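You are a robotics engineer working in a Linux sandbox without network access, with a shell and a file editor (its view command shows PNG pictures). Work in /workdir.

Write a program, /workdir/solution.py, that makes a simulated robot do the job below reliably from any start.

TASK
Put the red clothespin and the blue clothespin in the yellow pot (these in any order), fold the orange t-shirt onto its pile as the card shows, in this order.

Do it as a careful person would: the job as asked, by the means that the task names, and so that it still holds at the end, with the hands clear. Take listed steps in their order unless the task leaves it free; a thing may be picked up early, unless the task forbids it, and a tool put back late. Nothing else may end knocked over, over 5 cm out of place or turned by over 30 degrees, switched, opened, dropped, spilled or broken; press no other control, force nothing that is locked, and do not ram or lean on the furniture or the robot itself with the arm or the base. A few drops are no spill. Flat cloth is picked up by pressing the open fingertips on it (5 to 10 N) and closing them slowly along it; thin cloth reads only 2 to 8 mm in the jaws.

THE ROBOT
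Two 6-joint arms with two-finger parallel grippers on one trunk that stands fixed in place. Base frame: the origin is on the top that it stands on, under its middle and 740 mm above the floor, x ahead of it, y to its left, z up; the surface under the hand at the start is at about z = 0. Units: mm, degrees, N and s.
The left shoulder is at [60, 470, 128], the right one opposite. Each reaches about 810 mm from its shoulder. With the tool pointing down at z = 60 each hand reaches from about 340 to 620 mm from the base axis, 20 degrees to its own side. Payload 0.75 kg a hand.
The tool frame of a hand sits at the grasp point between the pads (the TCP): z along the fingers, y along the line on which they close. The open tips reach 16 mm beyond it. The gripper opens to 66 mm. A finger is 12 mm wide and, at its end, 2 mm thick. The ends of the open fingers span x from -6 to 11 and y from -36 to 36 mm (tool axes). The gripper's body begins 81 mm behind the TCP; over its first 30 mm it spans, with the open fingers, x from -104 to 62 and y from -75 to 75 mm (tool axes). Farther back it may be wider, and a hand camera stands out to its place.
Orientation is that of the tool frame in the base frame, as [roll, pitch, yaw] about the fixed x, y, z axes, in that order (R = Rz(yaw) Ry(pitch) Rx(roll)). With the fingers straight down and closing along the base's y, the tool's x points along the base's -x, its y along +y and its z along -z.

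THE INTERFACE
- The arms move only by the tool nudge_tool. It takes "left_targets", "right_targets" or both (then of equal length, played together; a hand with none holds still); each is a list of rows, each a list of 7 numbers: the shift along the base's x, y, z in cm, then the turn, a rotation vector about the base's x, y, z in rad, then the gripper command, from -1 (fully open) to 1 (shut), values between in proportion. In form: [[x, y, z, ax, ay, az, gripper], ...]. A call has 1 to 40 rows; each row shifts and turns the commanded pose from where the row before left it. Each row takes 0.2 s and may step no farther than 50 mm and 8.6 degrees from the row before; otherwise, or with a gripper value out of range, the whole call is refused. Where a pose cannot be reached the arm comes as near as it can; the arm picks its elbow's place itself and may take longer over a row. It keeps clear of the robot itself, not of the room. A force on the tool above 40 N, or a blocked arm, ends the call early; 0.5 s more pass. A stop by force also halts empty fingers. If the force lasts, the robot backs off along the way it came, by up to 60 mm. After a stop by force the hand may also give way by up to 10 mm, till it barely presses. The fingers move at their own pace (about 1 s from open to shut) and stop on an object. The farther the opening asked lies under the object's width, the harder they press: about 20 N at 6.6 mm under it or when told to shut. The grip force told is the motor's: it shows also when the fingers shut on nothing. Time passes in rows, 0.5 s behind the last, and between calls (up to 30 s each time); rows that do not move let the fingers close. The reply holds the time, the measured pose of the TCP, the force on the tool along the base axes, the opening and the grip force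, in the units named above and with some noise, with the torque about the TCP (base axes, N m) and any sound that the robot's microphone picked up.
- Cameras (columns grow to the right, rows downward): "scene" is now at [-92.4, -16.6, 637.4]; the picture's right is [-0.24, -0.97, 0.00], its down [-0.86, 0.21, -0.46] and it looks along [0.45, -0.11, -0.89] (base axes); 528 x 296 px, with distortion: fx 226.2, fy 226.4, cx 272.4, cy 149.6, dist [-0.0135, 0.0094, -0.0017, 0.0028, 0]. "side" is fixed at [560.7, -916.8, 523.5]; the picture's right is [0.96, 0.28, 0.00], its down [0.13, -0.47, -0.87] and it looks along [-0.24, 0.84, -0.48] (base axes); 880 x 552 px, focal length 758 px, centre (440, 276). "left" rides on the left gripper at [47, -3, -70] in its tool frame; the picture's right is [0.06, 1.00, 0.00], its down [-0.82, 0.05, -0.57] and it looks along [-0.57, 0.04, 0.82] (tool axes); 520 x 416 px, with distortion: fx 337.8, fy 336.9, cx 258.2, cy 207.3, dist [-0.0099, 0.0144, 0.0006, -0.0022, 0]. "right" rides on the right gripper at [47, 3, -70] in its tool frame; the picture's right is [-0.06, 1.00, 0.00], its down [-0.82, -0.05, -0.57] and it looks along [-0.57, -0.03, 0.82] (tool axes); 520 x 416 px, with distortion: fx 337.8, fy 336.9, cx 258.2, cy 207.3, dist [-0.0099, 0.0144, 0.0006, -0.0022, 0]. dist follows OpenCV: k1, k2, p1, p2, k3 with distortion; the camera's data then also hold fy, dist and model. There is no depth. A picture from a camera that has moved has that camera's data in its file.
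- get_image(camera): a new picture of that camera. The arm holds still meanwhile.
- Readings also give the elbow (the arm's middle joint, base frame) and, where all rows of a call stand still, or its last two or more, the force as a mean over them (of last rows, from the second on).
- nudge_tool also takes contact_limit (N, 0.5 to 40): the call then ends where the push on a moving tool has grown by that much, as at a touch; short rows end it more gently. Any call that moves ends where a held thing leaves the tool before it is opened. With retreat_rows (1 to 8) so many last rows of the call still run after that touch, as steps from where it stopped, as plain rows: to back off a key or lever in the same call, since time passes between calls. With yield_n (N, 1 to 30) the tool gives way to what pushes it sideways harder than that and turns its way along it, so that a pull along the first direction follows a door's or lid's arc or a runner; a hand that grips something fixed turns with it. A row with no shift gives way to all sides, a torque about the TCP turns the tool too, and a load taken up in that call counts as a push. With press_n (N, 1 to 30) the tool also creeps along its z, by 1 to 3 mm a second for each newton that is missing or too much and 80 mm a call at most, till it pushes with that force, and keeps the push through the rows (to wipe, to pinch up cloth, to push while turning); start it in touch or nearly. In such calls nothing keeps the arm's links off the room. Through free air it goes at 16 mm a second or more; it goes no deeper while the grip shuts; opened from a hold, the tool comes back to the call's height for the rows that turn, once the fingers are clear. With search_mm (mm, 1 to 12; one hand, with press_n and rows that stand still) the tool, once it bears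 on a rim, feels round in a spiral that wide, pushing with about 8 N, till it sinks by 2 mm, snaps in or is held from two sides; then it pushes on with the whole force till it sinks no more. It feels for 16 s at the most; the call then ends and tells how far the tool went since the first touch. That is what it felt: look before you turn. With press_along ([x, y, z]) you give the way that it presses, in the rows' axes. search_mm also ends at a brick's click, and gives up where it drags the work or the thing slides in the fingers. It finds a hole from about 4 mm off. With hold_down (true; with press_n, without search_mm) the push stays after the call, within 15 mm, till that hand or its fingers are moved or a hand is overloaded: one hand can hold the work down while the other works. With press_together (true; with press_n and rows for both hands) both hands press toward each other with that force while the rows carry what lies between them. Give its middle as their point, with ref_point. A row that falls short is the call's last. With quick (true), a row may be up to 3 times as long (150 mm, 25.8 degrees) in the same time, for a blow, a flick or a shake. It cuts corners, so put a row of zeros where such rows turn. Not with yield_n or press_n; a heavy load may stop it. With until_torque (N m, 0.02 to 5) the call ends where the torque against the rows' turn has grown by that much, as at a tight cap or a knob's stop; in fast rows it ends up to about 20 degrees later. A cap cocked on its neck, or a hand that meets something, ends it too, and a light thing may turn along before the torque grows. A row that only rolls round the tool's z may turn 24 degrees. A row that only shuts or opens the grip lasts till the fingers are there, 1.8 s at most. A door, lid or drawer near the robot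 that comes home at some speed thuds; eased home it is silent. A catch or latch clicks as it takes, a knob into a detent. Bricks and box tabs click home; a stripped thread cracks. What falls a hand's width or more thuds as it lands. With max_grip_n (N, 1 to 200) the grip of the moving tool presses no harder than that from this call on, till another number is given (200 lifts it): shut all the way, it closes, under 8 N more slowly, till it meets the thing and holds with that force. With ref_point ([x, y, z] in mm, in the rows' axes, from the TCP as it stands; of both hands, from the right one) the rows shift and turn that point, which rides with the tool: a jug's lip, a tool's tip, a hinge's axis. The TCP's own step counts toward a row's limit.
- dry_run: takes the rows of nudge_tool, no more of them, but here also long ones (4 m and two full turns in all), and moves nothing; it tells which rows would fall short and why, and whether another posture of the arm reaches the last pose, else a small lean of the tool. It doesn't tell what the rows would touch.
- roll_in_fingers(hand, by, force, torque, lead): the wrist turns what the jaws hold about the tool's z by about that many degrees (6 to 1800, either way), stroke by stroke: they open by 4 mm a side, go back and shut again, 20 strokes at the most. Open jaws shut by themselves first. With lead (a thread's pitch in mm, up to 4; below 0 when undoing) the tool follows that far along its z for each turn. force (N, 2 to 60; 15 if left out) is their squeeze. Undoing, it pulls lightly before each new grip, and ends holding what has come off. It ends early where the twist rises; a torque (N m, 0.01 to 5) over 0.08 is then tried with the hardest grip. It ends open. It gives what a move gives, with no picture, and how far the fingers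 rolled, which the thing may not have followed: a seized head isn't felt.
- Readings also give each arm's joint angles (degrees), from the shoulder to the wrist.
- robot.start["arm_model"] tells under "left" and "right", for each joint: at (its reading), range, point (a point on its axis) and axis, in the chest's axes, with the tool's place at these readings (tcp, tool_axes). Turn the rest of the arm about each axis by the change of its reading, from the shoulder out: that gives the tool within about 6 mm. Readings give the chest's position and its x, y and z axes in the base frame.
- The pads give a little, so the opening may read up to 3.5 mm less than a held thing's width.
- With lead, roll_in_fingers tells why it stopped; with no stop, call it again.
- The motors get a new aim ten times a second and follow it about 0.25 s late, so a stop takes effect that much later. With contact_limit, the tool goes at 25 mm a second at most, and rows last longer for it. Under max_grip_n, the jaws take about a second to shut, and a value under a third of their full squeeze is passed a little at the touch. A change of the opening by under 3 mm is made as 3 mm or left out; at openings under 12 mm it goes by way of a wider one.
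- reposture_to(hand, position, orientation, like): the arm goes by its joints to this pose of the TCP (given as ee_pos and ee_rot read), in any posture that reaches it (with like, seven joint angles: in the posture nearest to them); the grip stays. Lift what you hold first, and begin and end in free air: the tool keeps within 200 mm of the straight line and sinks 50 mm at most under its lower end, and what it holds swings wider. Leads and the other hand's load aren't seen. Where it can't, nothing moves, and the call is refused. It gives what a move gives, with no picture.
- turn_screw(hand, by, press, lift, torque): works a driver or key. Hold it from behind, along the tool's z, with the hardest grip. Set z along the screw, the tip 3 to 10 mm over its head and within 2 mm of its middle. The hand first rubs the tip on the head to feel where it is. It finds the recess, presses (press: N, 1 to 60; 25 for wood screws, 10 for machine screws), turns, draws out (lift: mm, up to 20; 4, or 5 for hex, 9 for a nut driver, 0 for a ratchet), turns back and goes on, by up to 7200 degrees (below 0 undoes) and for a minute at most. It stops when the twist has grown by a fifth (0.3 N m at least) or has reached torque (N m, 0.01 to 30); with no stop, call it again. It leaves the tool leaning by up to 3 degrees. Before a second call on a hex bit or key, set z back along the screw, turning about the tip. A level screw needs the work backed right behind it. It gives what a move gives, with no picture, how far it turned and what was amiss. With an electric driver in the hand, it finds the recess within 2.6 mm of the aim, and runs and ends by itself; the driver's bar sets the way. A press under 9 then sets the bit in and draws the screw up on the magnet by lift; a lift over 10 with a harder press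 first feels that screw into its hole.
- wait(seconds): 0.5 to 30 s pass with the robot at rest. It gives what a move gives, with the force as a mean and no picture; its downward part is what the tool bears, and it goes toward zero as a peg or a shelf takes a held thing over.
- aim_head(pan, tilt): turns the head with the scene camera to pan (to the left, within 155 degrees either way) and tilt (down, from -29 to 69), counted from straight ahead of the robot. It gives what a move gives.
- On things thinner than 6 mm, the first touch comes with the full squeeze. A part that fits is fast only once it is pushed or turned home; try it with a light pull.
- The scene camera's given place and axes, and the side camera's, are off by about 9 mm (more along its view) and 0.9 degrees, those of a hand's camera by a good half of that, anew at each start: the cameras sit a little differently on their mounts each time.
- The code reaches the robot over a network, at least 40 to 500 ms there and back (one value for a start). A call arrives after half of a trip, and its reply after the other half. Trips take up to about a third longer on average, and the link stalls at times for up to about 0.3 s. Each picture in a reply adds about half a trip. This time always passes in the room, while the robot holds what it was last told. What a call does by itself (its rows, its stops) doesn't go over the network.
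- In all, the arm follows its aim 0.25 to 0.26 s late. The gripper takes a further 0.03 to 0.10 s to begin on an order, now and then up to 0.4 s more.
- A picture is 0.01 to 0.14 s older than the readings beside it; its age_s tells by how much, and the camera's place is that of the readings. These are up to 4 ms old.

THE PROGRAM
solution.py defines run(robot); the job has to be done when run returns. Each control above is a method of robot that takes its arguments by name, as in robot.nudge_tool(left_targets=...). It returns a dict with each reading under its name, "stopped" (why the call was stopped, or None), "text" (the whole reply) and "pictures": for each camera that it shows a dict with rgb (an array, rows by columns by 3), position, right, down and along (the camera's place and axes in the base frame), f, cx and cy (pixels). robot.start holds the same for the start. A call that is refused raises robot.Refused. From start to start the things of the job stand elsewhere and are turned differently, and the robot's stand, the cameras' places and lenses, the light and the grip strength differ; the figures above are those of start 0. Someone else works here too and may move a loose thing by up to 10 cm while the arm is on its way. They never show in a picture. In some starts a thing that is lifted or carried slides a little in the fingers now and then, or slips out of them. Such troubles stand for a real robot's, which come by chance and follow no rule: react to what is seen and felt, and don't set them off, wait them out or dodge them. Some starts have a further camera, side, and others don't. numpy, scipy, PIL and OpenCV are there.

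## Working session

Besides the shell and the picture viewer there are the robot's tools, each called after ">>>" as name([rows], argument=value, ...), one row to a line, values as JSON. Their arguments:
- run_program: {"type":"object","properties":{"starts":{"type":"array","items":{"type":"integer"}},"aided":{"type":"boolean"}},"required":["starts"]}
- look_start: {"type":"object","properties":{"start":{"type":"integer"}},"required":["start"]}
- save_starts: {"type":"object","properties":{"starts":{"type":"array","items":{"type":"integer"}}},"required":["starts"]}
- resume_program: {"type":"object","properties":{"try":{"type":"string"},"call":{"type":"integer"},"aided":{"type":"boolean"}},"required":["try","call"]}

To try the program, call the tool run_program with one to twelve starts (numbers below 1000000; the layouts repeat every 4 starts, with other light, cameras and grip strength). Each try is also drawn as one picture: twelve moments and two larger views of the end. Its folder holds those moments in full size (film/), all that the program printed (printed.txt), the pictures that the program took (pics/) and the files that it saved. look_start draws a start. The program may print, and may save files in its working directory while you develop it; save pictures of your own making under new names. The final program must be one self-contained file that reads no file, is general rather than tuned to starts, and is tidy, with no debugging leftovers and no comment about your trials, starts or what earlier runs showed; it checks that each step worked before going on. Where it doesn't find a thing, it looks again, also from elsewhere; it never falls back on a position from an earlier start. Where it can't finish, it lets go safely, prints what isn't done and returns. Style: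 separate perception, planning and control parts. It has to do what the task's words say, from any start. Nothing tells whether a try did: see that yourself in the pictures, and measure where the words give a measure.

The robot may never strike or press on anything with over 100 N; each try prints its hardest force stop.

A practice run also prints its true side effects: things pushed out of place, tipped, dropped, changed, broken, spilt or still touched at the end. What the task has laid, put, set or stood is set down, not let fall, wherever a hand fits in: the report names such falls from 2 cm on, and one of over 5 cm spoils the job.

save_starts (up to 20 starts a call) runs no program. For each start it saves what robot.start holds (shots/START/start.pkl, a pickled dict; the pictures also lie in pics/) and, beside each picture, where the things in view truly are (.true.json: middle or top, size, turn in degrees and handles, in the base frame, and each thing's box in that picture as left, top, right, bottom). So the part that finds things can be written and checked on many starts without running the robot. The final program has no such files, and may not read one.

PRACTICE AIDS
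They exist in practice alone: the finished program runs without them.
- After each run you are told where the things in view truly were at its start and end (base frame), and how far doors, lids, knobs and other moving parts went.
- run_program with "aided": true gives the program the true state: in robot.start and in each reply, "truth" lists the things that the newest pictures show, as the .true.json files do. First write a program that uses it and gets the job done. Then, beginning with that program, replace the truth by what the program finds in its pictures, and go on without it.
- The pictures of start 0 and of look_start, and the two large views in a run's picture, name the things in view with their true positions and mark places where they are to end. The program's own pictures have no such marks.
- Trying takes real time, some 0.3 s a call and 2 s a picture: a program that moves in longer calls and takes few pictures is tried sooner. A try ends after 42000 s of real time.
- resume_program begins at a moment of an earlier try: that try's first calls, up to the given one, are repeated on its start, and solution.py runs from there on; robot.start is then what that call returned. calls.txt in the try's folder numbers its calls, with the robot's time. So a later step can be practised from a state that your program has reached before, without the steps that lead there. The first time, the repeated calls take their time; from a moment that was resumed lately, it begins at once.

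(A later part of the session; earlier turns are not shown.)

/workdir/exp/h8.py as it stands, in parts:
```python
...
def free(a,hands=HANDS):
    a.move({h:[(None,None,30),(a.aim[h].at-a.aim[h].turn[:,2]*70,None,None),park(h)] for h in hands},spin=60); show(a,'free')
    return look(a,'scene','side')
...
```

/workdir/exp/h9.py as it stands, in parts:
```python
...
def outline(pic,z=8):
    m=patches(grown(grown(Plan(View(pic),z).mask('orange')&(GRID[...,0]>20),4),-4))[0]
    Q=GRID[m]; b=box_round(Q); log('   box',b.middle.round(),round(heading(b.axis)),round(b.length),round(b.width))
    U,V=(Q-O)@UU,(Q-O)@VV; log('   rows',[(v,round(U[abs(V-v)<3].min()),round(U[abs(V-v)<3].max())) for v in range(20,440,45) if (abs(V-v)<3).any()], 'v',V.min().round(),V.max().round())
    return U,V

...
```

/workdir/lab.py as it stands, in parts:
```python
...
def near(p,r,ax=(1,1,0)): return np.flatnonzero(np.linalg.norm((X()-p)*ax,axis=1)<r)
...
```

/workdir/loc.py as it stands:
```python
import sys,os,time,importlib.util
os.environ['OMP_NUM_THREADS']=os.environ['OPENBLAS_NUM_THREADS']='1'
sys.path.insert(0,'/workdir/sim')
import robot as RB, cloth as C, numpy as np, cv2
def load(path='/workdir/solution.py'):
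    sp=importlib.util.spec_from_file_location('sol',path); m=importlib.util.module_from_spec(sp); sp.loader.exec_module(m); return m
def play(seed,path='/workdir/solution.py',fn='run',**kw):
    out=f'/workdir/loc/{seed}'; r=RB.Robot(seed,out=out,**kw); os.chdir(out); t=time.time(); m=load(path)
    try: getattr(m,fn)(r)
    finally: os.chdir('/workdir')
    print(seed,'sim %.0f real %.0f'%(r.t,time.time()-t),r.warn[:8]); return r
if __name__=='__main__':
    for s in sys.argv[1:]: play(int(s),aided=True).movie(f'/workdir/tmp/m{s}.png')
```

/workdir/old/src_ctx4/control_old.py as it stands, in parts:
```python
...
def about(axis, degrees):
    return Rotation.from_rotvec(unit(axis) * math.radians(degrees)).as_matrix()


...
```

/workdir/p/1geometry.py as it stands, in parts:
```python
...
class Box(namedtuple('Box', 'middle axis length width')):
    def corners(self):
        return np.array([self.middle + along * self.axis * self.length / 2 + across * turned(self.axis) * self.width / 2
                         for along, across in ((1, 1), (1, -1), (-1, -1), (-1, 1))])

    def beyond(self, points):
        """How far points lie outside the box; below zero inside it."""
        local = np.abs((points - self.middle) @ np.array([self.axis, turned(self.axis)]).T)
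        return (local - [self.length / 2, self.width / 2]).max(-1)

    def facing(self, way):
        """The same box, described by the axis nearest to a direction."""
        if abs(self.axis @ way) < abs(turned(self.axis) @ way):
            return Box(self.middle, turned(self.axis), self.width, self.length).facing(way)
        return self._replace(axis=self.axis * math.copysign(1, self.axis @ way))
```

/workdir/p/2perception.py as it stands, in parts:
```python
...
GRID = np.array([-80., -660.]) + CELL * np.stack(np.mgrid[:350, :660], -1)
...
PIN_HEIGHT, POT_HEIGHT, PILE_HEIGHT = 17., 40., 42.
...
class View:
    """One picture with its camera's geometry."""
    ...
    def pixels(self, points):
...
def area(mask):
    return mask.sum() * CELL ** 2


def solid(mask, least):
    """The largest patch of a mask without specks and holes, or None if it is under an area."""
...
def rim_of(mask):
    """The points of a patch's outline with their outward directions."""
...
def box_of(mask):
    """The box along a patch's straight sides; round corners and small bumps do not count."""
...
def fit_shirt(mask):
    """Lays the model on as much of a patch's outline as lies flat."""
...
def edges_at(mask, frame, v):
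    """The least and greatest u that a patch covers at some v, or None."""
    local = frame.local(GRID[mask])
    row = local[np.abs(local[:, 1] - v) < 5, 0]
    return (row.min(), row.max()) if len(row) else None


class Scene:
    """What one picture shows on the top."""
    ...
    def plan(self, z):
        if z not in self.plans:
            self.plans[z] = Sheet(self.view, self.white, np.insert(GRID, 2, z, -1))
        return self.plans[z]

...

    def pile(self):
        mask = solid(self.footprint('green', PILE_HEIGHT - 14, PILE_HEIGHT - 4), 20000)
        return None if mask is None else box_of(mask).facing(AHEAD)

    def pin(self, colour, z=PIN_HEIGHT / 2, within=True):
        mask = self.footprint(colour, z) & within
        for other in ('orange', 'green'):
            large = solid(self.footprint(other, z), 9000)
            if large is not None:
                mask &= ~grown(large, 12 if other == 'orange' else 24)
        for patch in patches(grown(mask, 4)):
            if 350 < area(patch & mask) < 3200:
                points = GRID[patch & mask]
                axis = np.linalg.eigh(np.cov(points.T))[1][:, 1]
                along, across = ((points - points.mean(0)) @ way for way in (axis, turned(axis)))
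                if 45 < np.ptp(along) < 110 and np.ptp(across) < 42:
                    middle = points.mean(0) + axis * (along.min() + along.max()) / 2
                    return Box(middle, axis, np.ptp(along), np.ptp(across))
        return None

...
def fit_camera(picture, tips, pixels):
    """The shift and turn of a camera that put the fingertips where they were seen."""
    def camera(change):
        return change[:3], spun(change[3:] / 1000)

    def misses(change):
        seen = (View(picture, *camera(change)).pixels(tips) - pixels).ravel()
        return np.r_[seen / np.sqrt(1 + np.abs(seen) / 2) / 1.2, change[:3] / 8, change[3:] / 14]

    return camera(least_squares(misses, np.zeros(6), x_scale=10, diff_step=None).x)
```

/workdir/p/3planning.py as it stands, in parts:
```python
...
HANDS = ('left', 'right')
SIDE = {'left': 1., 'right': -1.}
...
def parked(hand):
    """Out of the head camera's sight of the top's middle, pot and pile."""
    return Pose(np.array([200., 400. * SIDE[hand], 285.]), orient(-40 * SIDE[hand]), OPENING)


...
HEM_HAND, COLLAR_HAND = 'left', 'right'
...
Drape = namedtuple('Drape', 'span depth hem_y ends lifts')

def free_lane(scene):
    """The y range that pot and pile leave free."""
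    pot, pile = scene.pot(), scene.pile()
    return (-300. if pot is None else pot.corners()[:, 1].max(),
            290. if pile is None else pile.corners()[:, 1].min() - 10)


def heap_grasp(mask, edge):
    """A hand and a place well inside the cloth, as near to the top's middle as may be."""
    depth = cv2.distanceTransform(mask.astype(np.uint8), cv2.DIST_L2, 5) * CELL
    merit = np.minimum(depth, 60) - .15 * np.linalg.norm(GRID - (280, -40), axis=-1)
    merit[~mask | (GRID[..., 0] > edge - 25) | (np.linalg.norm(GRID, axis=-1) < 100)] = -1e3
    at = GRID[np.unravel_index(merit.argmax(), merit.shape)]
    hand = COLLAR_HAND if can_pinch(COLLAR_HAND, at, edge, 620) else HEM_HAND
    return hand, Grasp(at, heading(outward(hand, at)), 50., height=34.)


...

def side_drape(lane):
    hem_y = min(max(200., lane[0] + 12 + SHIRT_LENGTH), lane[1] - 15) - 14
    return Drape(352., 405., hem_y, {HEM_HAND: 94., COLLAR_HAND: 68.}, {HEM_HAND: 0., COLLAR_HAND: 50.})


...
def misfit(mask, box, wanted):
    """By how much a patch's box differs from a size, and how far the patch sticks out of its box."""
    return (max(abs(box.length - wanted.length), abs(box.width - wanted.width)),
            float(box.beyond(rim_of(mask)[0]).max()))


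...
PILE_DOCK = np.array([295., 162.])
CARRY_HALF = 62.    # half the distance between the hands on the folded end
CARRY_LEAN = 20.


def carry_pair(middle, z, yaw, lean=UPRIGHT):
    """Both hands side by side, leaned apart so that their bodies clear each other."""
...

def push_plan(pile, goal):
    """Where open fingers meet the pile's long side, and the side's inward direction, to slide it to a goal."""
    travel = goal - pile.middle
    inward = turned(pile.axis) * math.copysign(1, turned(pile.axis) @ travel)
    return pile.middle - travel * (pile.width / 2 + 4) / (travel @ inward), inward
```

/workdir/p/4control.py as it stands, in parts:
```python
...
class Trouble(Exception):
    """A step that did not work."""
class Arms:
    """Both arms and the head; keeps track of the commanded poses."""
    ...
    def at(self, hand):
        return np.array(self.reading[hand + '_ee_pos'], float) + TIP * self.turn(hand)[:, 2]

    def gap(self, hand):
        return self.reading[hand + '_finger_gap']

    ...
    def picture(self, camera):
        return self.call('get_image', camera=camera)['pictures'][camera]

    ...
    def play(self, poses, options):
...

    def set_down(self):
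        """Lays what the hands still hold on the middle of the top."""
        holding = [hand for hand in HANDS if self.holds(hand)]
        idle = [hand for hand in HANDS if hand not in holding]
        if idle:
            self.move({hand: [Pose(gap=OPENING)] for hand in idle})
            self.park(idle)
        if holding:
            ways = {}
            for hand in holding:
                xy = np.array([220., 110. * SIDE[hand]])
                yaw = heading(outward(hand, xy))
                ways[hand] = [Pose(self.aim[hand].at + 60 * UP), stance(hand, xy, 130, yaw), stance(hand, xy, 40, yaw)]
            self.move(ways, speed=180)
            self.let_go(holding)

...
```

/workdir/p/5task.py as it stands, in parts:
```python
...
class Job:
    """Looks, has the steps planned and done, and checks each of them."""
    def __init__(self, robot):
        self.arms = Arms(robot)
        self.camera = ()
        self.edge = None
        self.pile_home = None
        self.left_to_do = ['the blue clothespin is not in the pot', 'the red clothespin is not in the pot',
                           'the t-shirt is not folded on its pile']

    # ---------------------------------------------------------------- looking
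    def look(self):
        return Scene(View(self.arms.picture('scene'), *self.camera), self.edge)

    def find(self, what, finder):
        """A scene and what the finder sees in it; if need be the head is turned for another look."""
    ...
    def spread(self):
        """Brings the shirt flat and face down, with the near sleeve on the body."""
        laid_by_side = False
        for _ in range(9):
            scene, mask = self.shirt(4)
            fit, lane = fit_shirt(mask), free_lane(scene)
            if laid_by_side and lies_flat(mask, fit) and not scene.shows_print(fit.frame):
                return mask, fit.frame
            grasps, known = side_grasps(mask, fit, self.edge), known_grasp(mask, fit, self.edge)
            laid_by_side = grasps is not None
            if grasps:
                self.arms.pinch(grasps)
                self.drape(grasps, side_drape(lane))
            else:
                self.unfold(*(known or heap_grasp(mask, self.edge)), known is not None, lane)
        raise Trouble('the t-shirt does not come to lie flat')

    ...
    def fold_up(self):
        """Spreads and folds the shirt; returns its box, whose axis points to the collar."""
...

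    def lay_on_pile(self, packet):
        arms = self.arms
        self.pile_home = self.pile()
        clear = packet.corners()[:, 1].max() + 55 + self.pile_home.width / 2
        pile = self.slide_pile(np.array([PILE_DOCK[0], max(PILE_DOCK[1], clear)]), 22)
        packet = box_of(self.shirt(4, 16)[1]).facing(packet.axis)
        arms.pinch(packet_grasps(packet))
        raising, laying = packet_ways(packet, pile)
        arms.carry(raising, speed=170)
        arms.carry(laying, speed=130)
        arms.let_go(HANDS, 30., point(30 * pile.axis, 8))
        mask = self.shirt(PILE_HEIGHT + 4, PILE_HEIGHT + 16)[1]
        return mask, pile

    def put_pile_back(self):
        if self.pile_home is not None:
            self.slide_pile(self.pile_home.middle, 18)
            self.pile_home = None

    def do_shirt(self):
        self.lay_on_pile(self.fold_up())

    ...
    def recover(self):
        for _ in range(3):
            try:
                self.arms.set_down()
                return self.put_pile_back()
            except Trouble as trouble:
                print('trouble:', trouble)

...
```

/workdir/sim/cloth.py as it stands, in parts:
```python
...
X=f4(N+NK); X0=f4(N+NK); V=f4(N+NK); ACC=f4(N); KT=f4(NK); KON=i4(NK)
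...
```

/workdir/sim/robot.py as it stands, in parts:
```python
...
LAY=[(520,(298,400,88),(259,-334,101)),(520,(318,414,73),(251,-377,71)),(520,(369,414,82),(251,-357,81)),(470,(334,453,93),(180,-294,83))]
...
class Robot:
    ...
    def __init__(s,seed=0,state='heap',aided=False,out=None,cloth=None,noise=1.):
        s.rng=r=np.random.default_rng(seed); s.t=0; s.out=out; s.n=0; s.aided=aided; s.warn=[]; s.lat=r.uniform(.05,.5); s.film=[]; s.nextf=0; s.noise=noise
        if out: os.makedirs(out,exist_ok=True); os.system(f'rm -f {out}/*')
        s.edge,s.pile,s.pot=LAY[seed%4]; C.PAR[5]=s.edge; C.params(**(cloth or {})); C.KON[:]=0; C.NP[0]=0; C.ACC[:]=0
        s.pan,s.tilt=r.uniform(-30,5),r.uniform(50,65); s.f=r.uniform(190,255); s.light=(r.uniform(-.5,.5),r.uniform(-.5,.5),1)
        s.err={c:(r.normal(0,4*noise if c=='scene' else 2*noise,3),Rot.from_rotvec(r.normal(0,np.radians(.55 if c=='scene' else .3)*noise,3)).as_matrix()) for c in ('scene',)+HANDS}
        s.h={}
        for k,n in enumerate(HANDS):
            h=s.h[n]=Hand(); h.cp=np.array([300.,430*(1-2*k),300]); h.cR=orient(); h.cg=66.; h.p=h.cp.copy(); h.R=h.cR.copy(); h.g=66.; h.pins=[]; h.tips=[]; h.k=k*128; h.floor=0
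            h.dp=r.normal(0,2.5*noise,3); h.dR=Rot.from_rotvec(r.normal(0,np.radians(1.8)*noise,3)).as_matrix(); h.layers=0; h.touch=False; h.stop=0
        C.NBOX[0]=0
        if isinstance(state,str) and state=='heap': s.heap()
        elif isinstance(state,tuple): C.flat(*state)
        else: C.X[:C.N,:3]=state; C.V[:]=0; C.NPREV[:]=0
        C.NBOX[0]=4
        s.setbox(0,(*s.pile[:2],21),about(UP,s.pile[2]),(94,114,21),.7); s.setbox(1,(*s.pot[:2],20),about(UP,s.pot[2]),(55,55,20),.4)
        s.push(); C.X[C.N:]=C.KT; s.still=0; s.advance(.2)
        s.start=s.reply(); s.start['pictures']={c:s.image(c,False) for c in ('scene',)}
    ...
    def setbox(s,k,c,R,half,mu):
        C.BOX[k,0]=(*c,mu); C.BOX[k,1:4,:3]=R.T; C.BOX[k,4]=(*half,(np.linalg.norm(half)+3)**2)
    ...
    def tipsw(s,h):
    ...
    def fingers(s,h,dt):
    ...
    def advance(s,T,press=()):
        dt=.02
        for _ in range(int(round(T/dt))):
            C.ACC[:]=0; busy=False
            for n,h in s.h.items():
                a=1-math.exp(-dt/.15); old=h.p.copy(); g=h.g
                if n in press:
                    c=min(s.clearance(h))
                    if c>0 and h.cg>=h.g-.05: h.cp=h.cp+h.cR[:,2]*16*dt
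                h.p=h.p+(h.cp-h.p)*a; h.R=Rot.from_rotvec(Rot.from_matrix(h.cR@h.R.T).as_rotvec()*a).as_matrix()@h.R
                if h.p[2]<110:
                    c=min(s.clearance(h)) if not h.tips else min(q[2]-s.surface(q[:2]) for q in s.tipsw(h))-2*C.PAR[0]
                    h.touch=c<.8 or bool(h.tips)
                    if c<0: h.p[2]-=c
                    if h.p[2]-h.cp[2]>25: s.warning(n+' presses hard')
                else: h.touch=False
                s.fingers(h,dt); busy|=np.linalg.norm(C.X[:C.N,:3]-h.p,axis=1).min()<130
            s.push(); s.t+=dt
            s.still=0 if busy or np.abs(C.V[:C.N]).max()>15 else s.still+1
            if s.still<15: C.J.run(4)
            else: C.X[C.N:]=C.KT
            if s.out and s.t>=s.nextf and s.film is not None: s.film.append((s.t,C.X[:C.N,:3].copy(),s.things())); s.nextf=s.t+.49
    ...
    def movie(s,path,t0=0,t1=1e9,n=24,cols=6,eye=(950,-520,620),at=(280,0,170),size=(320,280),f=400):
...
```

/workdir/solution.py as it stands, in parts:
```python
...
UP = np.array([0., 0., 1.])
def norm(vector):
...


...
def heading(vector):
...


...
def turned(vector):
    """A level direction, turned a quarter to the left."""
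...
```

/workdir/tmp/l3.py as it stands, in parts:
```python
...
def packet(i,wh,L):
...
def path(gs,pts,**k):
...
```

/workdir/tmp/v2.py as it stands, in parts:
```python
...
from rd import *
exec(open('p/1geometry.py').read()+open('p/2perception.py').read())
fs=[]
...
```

```bash
cd /workdir && python3 - <<'E'
def sub(f,*pairs):
    s=open(f).read()
    for a,b in pairs:
        assert a in s,(f,a); s=s.replace(a,b)
    open(f,'w').write(s)
sub('p/2perception.py',
("""    def pin(self, colour""","""    def stack(self, near):
        \"\"\"The pile with the folded shirt on it.\"\"\"
        cloth = [np.any([self.plan(z).mask(colour) for colour in ('blue', 'green', 'orange')], 0)
                 for z in (4, PILE_HEIGHT + 12)]
        mask = solid(cloth[0] & cloth[1] & (near.beyond(GRID) < 80), 20000)
        return None if mask is None else box_of(mask).facing(AHEAD)

    def pin(self, colour"""),(", diff_step=None",""))
sub('p/3planning.py',
('''def free_lane(scene):
    """The y range that pot and pile leave free."""
    pot, pile = scene.pot(), scene.pile()
    return (-300. if pot is None else pot.corners()[:, 1].max(),
            290. if pile is None else pile.corners()[:, 1].min() - 10)
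''','''def free_lane(pot, pile):
    """The y range that pot and pile leave free."""
    return -300. if pot is None else pot.corners()[:, 1].max(), pile.corners()[:, 1].min() - 10
'''),
("def heap_grasp(mask, edge):","def heap_grasp(mask, edge, pile):"),
("50., height=34.)","50., height=34. + PILE_HEIGHT * (pile.beyond(at) < 30))"),
("""def side_drape(lane):
""","""def side_drape(grasps, lane):
    span = np.clip(norm(grasps[HEM_HAND].at - grasps[COLLAR_HAND].at) + 10, 342, 356)
"""),("Drape(352., 405.","Drape(span, 405."),
('''def push_plan(pile, goal):
    """Where open fingers meet the pile's long side, and the side's inward direction, to slide it to a goal."""
    travel = goal - pile.middle
    inward = turned(pile.axis) * math.copysign(1, turned(pile.axis) @ travel)
    return pile.middle - travel * (pile.width / 2 + 4) / (travel @ inward), inward
''','''def pile_push(pile, goal):
    """The push on a long side that slides the pile toward a goal, as far as one hand gets it."""
    sideways = turned(pile.axis) @ (goal - pile.middle)
    inward = turned(pile.axis) * math.copysign(1, sideways)
    way = inward + pile.axis * np.clip(pile.axis @ (goal - pile.middle) / abs(sideways), -.3, .3)
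    touch = pile.middle - way * (pile.width / 2 + 4)
    if sideways > 0 and touch[1] < 130:
        return Push('right', touch, inward, way * min(sideways, (170 - touch[1]) / way[1]))
    return Push('left', touch, inward, way * abs(sideways))
'''),
("CARRY_LEAN = 20.\n","CARRY_LEAN = 20.\n\nPush = namedtuple('Push', 'hand touch inward travel')\n"))
sub('p/4control.py',
('''    def set_down(self):
        """Lays what the hands still hold on the middle of the top."""''','''    def set_down(self, y):
        """Lays what the hands still hold on the top, around a y."""'''),
("xy = np.array([220., 110. * SIDE[hand]])","xy = np.array([220., y + (90. if len(holding) == 2 else 30.) * SIDE[hand]])"))
s=open('p/5task.py').read()
a=s.index("    def pile(self):"); b=s.index("    def lay_on_pile")
s=s[:a]+'''    def track_pile(self):
        """Takes the pile's place from a picture, unless cloth that hangs over it hides its outline."""
        scene = self.look()
        for box in (scene.pile(), scene.stack(self.pile)):
            if box and max(abs(box.length - self.pile.length), abs(box.width - self.pile.width)) < 30:
                self.pile = self.pile._replace(middle=box.middle, axis=box.axis)
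                return

    def slide_pile(self, goal, within):
        for _ in range(5):
            self.track_pile()
            if abs(turned(self.pile.axis) @ (goal - self.pile.middle)) < within:
                return
            push = pile_push(self.pile, goal)
            self.arms.push(*push)
            self.pile = self.pile._replace(middle=self.pile.middle + push.travel)
        raise Trouble('the pile does not slide')

'''+s[b:]
open('p/5task.py','w').write(s)
sub('p/5task.py',
('''        self.pile_home = None
        self.left_to_do = ['the blue clothespin is not in the pot', 'the red clothespin is not in the pot',
                           'the t-shirt is not folded on its pile']
''','''        self.pile = None
        self.pile_home = None   # set while the pile is away from it
'''),
('''        self.pile_home = self.pile()
        clear = packet.corners()[:, 1].max() + 55 + self.pile_home.width / 2
        pile = self.slide_pile(np.array([PILE_DOCK[0], max(PILE_DOCK[1], clear)]), 22)
''','''        self.pile = self.find('the pile', Scene.pile)[1]
        self.pile_home = self.pile.middle
        clear = packet.corners()[:, 1].max() + 55 + self.pile.width / 2
        self.slide_pile(np.array([PILE_DOCK[0], max(PILE_DOCK[1], clear)]), 22)
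        pile = self.pile
'''),
("self.slide_pile(self.pile_home.middle, 18)","self.slide_pile(self.pile_home, 18)"),
("fit_shirt(mask), free_lane(scene)","fit_shirt(mask), free_lane(scene.pot(), self.pile)"),
("side_drape(lane)","side_drape(grasps, lane)"),
("heap_grasp(mask, self.edge)","heap_grasp(mask, self.edge, self.pile)"),
("        self.lay_on_pile(self.fold_up())","        self.pile = self.pile or self.find('the pile', Scene.pile)[1]\n        self.lay_on_pile(self.fold_up())"),
("self.arms.set_down()","self.arms.set_down(0. if self.pile_home is None else -90.)"))
sub('sim/robot.py',
("        s.edge,s.pile,s.pot=LAY[seed%4];","        s.edge,s.pile,s.pot=LAY[seed%4]; s.pile=list(s.pile);"),
("                s.fingers(h,dt);","""                if h.p[2]<40 and not h.pins:
                    A=about(UP,s.pile[2])[:2,:2]
                    for q in s.tipsw(h):
                        l=(q[:2]-np.array(s.pile[:2]))@A
                        if q[2]<25 and 80<abs(l[0])<97 and abs(l[1])<114:
                            d=(h.p-old)[:2]; k=d@A[:,0]*-np.sign(l[0])
                            if k>0:
                                d=d*min(1.5,(97-abs(l[0]))/k); s.pile[0]+=d[0]; s.pile[1]+=d[1]; s.setbox(0,(*s.pile[:2],21),about(UP,s.pile[2]),(94,114,21),.7)
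                                if C.X[:C.N,2].mean()>35: C.X[:C.N,:2]+=d
                s.fingers(h,dt);"""),
("if c>0 and h.cg>=h.g-.05: h.cp=h.cp+h.cR[:,2]*16*dt","if c>0 and h.cg>=h.g-.05: h.cp=h.cp-UP*20*dt"))
E
cat > p/dev.py <<'E'


# ---- development logging
import time as _time, pickle as _pickle, functools as _ft
_T0=_time.time(); _N=[0]; TRUTH={}; LIMIT=[10500]; LOCAL=[False]; _A=[None]
class Stop(Exception): pass
def fmt(x):
    if isinstance(x,np.ndarray): return 'mask%d'%area(x) if x.dtype==bool else str(np.round(x,0 if np.abs(x).max()>2 else 2).tolist()).replace('.0','').replace(' ','')
    if isinstance(x,Fit): return 'fit %d o%s up%d %s'%(x.score,fmt(x.frame.origin),heading(x.frame.up),''.join(p[:2]+'+-'[k<0] for (p,k),v in sorted(x.seen.items()) if v>.6))
    if isinstance(x,Box): return 'box(%s %d %dx%d)'%(fmt(x.middle),heading(x.axis),x.length,x.width)
    if isinstance(x,Grasp): return 'G(%s y%d g%d)'%(fmt(x.at),x.yaw,x.gap)
    if isinstance(x,dict): return '{'+' '.join('%s:%s'%(k[0],fmt(v)) for k,v in x.items())+'}'
    if isinstance(x,(tuple,list)): return '('+' '.join(map(fmt,x))+')'
    if isinstance(x,(float,np.floating)): return '%.0f'%x
    return str(x)[:40]
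def log(*a):
    with open('log.txt','a') as f: print('#%d t%.0f r%d'%(_N[0],_A[0].reading['time_s'],(_time.time()-_T0)/60),*[x if isinstance(x,str) else fmt(x) for x in a],file=f)
_call=Arms.call
def _logged(self,name,**kw):
    _A[0]=self; LOCAL[0]=hasattr(self.robot,'setbox')
    if _time.time()-_T0>LIMIT[0]: raise Stop
    r=_call(self,name,**kw); _N[0]+=1
    with open('calls.pkl','ab') as f: _pickle.dump((_N[0],_time.time()-_T0,name,kw,{k:v for k,v in r.items() if k!='pictures'},{h:tuple(p) for h,p in self.aim.items()}),f)
    for t in r.get('truth') or []: TRUTH[t['name']]=t
    if r.get('stopped') or 'out of reach' in r['text']: log('  !!',str(r.get('stopped')),str([(k[:5],v) for k,v in r.items() if 'reach' in k]),hands())
    return r
Arms.call=_logged
def hands():
    a=_A[0]; return ' | '.join('%s %s e%s g%.1f'%(h[0],fmt(a.at(h)),fmt(a.at(h)-a.aim[h].at+1e-9),a.gap(h)) for h in HANDS if norm(a.at(h)-parked(h).at)>40)
def snap(*cams):
    a=_A[0]
    if LOCAL[0]: return
    for c in cams:
        if c!='side' or 'side' in a.robot.start['pictures']: a.picture(c)
def truth():
    t=TRUTH.get('orange t-shirt')
    return '' if not t else 'T%s open %.2f top %d'%(fmt(np.array(t['own_corners']+[t['neck']])[:,:2]),t['lies_open'],t['top_z'])
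def watch(owner,name,after=None,before=None):
    old=getattr(owner,name) if owner else globals()[name]
    def new(*a,**k):
        if before: before(*a,**k)
        r=old(*a,**k)
        if after: after(r,*a,**k)
        return r
    setattr(owner,name,new) if owner else globals().__setitem__(name,new)
watch(None,'fit_shirt',lambda r,m:log(r,m,truth()))
watch(None,'lies_flat',lambda r,m,f:log('flat',r,[edges_at(m,f.frame,v) for v in (25,120,220,320)]))
watch(Scene,'shows_print',lambda r,*a:log('print',r))
watch(None,'fit_camera',lambda r,p,t,q:log('camera',r[0],len(t),'res %.1f'%np.abs(View(p,*r).pixels(t)-q).mean()))
watch(Scene,'hanging_length',lambda r,*a:log('hang',r,hands(),truth()))
watch(Arms,'pinch',lambda r,a,g:(log('pinched',hands()),snap(*g)),lambda a,g:log('pinch',g))
watch(Arms,'push',lambda r,a,*p:log('push',p))
watch(Arms,'let_go',None,lambda a,h,*r:(log('let go',hands()),snap('side') if len(h)>1 else 0))
watch(Job,'track_pile',lambda r,j:log('pile',j.pile,[np.array(TRUTH[n]['centre'][:2]+[TRUTH[n]['yaw']-90]) for n in TRUTH if 'folded' in n]))
watch(Job,'check_edges',None,lambda j,m,f,s,w:log(w,[edges_at(m,f,v) for v in (25,120,220,290,330,370)],truth()))
watch(None,'misfit',lambda r,m,b,w:log('misfit',b,r,truth()))
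watch(Job,'pick_pin',lambda r,j,h,c,p:log('pin',c,p,r,hands()))
watch(Job,'pin_in_pot',lambda r,j,c,p:log('in pot',c,r,p,[np.array(TRUTH[n]['centre']) for n in ('pot',c+' clothespin') if n in TRUTH]))
watch(Job,'recover',None,lambda j:log('RECOVER',hands()))
watch(Job,'lay_on_pile',lambda r,j,p:(misfit(r[0],box_of(r[0]).facing(r[1].axis),r[1]),log('on pile',r[1],'beyond %.0f'%r[1].beyond(rim_of(r[0])[0]).max()),snap('side')))
def print(*a,_p=print,**k):
    if 'file' in k: return _p(*a,**k)
    log('>>',*a)
_put=Job.put_pin
Job.put_pin=lambda j,*a: None if LOCAL[0] else _put(j,*a)
_run=run
def run(robot):
    try: _run(robot)
    except Stop: log('TIME')
E
cat > mkp.sh <<'E'
#!/bin/bash
# mkp.sh [extra files]: builds solution.py from p/
cd /workdir; cat p/[1-5]*.py "$@" > ${OUT:-solution.py}
E
chmod +x mkp.sh; ./mkp.sh p/dev.py; cat > tmp/l1.py <<'E'
import sys; sys.path.insert(0,'/workdir')
import loc,pickle
for seed in map(int,sys.argv[2:]):
    st='heap' if sys.argv[1]=='h' else (236,-10,-90,False)
    r=loc.play(seed,path='/workdir/solution.py',aided=True,state=st,cloth=dict(c=11,h=1.5,mu=.8,mut=.8,seam=1)); r.movie(f'/workdir/tmp/m{seed}.png',n=48,cols=8,size=(250,220),f=330)
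E
(timeout 570 ./py tmp/l1.py h 0 > tmp/o0.txt 2>&1 &) ; timeout 570 ./py tmp/l1.py h 3 > tmp/o3.txt 2>&1; sleep 2; cat tmp/o0.txt tmp/o3.txt; cut -c1-230 loc/0/log.txt
```

```text
3 sim 183 real 95 [(19.7, 'right presses hard'), (32.3, 'left presses hard'), (48.6, 'right presses hard')]
#16 t21 r0 camera [5,-0,2] 8 res 0.3
#19 t21 r0 fit 208 o[551,225] up-155 cu+ne-sl+ mask40324 T[[302,98],[221,56],[405,-17],[366,-109],[278,27]] open 0.24 top 105
#19 t21 r0 pinch {r:G([314,10] y62 g50)}
#22 t29 r0 pinched r [314,10,10] e[0,0,0] g11.7
#24 t32 r0 hang 212 r [385,35,540] e[-03,02,-0.34] g11.7 T[[344,77],[275,61],[470,7],[426,6],[368,47]] open 0.15 top 600
#26 t37 r0 >> trouble: the lowest tip lies out of reach
#26 t37 r0 RECOVER r [140,-150,60] e[0.1,0,0.1] g11.7
#29 t42 r0 let go r [220,-30,40] e[0,0,0.1] g11.7
#32 t46 r0 fit 220 o[353,-374] up132 ar-cu-ne-sh- mask33996 T[[170,45],[101,-40],[312,-33],[255,-145],[192,-26]] open 0.21 top 97
#32 t46 r0 pinch {r:G([270,-40] y63 g50)}
#35 t54 r0 pinched r [270,-40,15] e[0,0,0] g1.8
#37 t57 r0 hang 278 r [385,35,540] e[-0.13,-08,-0.24] g1.8 T[[317,75],[330,64],[415,5],[480,-28],[378,75]] open 0.13 top 592
#39 t61 r0 pinch {l:G([266,-80] y-47 g50)}
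#42 t69 r0 pinched l [266,-80,9] e[0,0,0] g6.3 | r [140,-150,60] e[0,0,0] g1.8
#42 t69 r0 let go l [266,-80,9] e[0,0,0] g6.3 | r [140,-150,60] e[0,0,0] g1.8
#46 t76 r0 hang 382 l [385,-35,540] e[-03,-02,-0.24] g6.3 T[[416,-18],[390,-43],[360,-59],[252,-37],[398,8]] open 0.13 top 549
#48 t80 r0 pinch {r:G([276,91] y63 g50)}
#51 t88 r0 pinched l [140,150,60] e[0,0,0] g6.3 | r [276,91,3] e[0,0,0] g1.8
#51 t88 r0 let go l [140,150,60] e[0,0,0] g6.3 | r [276,91,3] e[0,0,0] g1.8
#55 t95 r0 hang 234 r [385,35,540] e[-0.13,02,-0.24] g1.8 T[[327,67],[338,68],[396,27],[440,-7],[370,85]] open 0.09 top 550
#57 t99 r0 pinch {l:G([296,-112] y-58 g50)}
#60 t107 r0 pinched l [296,-112,3] e[0,0,0] g1.8 | r [140,-150,60] e[0,0,0] g1.8
#60 t107 r0 let go l [296,-112,3] e[0,0,0] g1.8 | r [140,-150,60] e[0,0,0] g1.8
#64 t114 r0 hang 246 l [385,-35,540] e[-03,-02,-0.34] g1.8 T[[367,11],[418,34],[299,-48],[354,-62],[338,13]] open 0.11 top 553
#66 t119 r1 pinch {r:G([289,82] y54 g50)}
#69 t126 r1 pinched l [140,150,60] e[0,0,0] g1.8 | r [289,82,1] e[0,0,0] g1.8
#69 t126 r1 let go l [140,150,60] e[0,0,0] g1.8 | r [289,82,1] e[0,0,0] g1.8
#73 t134 r1 hang 240 r [385,35,540] e[-03,02,-0.24] g1.8 T[[385,18],[396,85],[392,-47],[344,12],[415,9]] open 0.11 top 550
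#75 t138 r1 >> trouble: the t-shirt does not come loose
#75 t138 r1 RECOVER r [140,-150,60] e[0.1,0,0.1] g1.8
#78 t143 r1 let go r [220,-30,40] e[0,0,0.2] g1.8
#81 t148 r1 fit 228 o[-93,25] up-47 cu+sl+ mask21148 T[[143,-123],[207,-145],[142,-62],[248,-39],[191,-91]] open 0.13 top 105
#81 t148 r1 pinch {r:G([226,-80] y66 g50)}
#84 t154 r1 pinched r [226,-80,5] e[0,0,0] g11.7
#86 t158 r1 hang 146 r [385,35,540] e[-0.13,-08,-0.34] g11.7 T[[334,35],[390,-5],[326,85],[373,35],[377,40]] open 0.09 top 603
#88 t163 r1 >> trouble: the lowest tip lies out of reach
#88 t163 r1 RECOVER r [140,-150,60] e[0.1,0,0.1] g11.7
#91 t168 r1 let go r [220,-30,40] e[0,0,0.2] g11.7
#94 t172 r1 fit 239 o[-66,-136] up42 ar-cu-sl- mask21132 T[[192,-64],[261,-83],[186,6],[259,36],[238,-28]] open 0.13 top 96
#94 t172 r1 pinch {r:G([264,-46] y64 g50)}
#97 t179 r1 pinched r [264,-46,11] e[0,0,0] g10.8
#99 t182 r1 hang 132 r [385,35,540] e[-03,-08,-0.24] g10.8 T[[358,21],[393,13],[342,75],[363,116],[369,44]] open 0.09 top 574
#101 t187 r1 >> trouble: the lowest tip lies out of reach
#101 t187 r1 RECOVER r [140,-150,60] e[0.1,0,0.1] g10.8
```

```bash
cd /workdir && cut -c1-200 loc/3/log.txt | head -70; cat tmp/o0.txt | tail -5
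```

```text
#16 t17 r0 camera [-3,6,-3] 8 res 0.2
#19 t17 r0 fit 237 o[368,-279] up94 ne-ne+sh+ mask37688 T[[267,64],[205,-30],[179,57],[391,88],[317,-1]] open 0.23 top 107
#19 t17 r0 pinch {r:G([268,4] y66 g50)}
#22 t23 r0 pinched r [268,4,6] e[0,0,0] g2.7
#24 t26 r0 hang 288 r [385,35,539] e[-0.23,-08,-0.56] g2.7 T[[344,17],[441,-34],[351,-26],[384,99],[433,14]] open 0.16 top 555
#26 t30 r0 pinch {l:G([314,39] y-33 g50)}
#29 t36 r0 pinched l [314,39,-2] e[0,0,0] g3.6 | r [140,-150,60] e[0,0,0] g2.7
#29 t36 r0 let go l [314,39,-2] e[0,0,0] g3.6 | r [140,-150,60] e[0,0,0] g2.7
#33 t42 r0 hang 392 l [385,-35,539] e[-0.12,08,-0.66] g3.6 T[[361,8],[431,-42],[381,-25],[383,-25],[373,36]] open 0.12 top 557
#35 t46 r0 pinch {r:G([373,-46] y76 g50)}
#41 t57 r0 pinched l [140,150,60] e[0,0,0] g3.6 | r [373,-46,-2] e[0,0,0] g1.8
#41 t57 r0 let go l [140,150,60] e[0,0,0] g3.6 | r [373,-46,-2] e[0,0,0] g1.8
#45 t63 r0 hang 538 r [385,35,539] e[-03,-0.18,-0.66] g1.8 T[[428,16],[366,27],[444,33],[305,1],[423,51]] open 0.12 top 550
#47 t68 r0 >> trouble: the lowest tip lies out of reach
#47 t68 r0 RECOVER r [140,-150,61] e[0,0,0.5] g1.8
#50 t72 r0 let go r [220,-30,40] e[0,0,0.4] g1.8
#53 t76 r0 fit 309 o[586,-148] up-162 ne-ne+sh-sh+ mask41016 T[[228,-266],[267,-332],[273,-281],[197,-151],[262,-192]] open 0.19 top 164
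#53 t76 r0 pinch {r:G([228,-184] y59 g50)}
#56 t81 r0 pinched r [228,-184,6] e[0,0,0] g6.3
#58 t84 r0 hang 172 r [385,35,539] e[-0.23,-0.38,-0.56] g6.3 T[[389,34],[450,-45],[427,3],[343,94],[416,32]] open 0.14 top 581
#60 t88 r0 >> trouble: the lowest tip lies out of reach
#60 t88 r0 RECOVER r [140,-150,60] e[0.1,0.1,0.3] g6.3
#63 t93 r0 let go r [220,-30,40] e[0,0,0.5] g6.3
#66 t96 r0 fit 256 o[485,210] up-115 ar-cu-sl- mask25052 T[[219,-26],[316,-90],[261,-37],[175,-8],[246,14]] open 0.15 top 104
#66 t96 r0 pinch {r:G([248,-36] y66 g50)}
#69 t102 r0 pinched r [248,-36,10] e[0,0,0] g8.1
#71 t105 r0 hang 0 r [385,35,539] e[-0.23,-0.18,-0.56] g8.1 T[[370,40],[455,-9],[395,38],[338,106],[332,32]] open 0.12 top 600
#73 t110 r0 >> trouble: the lowest tip lies out of reach
#73 t110 r0 RECOVER r [140,-150,60] e[0.1,0.1,0.2] g8.1
#76 t115 r0 let go r [220,-30,40] e[0,0,0.5] g8.1
#79 t118 r0 fit 230 o[551,-8] up-155 ar-cu-sl- mask23844 T[[222,-18],[318,-46],[242,-23],[201,15],[216,35]] open 0.14 top 102
#79 t118 r0 pinch {r:G([246,-48] y66 g50)}
#82 t124 r1 pinched r [246,-48,10] e[0,0,0] g14.4
#84 t127 r1 hang 0 r [385,35,539] e[-0.23,-0.18,-0.56] g14.4 T[[366,39],[453,7],[387,36],[336,110],[305,73]] open 0.12 top 606
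#86 t132 r1 >> trouble: the lowest tip lies out of reach
#86 t132 r1 RECOVER r [140,-150,60] e[0.1,0.1,0.2] g14.4
#89 t136 r1 let go r [220,-30,40] e[0,0,0.5] g14.4
#92 t140 r1 fit 260 o[124,-363] up95 ar-cu-sh-sl- mask23628 T[[224,-30],[299,-25],[242,-20],[191,-11],[186,23]] open 0.14 top 99
#92 t140 r1 pinch {r:G([248,-46] y66 g50)}
#95 t145 r1 pinched r [248,-46,14] e[0,0,0] g12.6
#97 t148 r1 hang 0 r [385,35,539] e[-0.23,-0.18,-0.66] g12.6 T[[368,44],[440,13],[387,41],[345,103],[307,76]] open 0.12 top 604
#99 t153 r1 >> trouble: the lowest tip lies out of reach
#99 t153 r1 RECOVER r [140,-150,60] e[0.1,0.1,0.2] g12.6
#102 t158 r1 let go r [220,-30,40] e[0,0,0.4] g12.6
#105 t161 r1 fit 277 o[40,-344] up37 ar+cu+sh+sl+ mask23000 T[[222,-42],[305,-52],[243,-40],[173,-33],[197,5]] open 0.14 top 97
#105 t161 r1 pinch {r:G([232,-56] y67 g50)}
#108 t167 r1 pinched r [232,-56,10] e[0,0,0] g18.9
#110 t170 r1 hang 0 r [385,35,539] e[-0.23,-0.18,-0.66] g18.9 T[[375,38],[448,5],[396,36],[344,98],[310,61]] open 0.12 top 604
#112 t175 r1 >> trouble: the lowest tip lies out of reach
#112 t175 r1 RECOVER r [140,-150,60] e[0.1,0.1,0.2] g18.9
#115 t179 r1 let go r [220,-30,40] e[0,0,0.4] g18.9
#117 t183 r1 >> Not done: the t-shirt is not folded on its pile
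```

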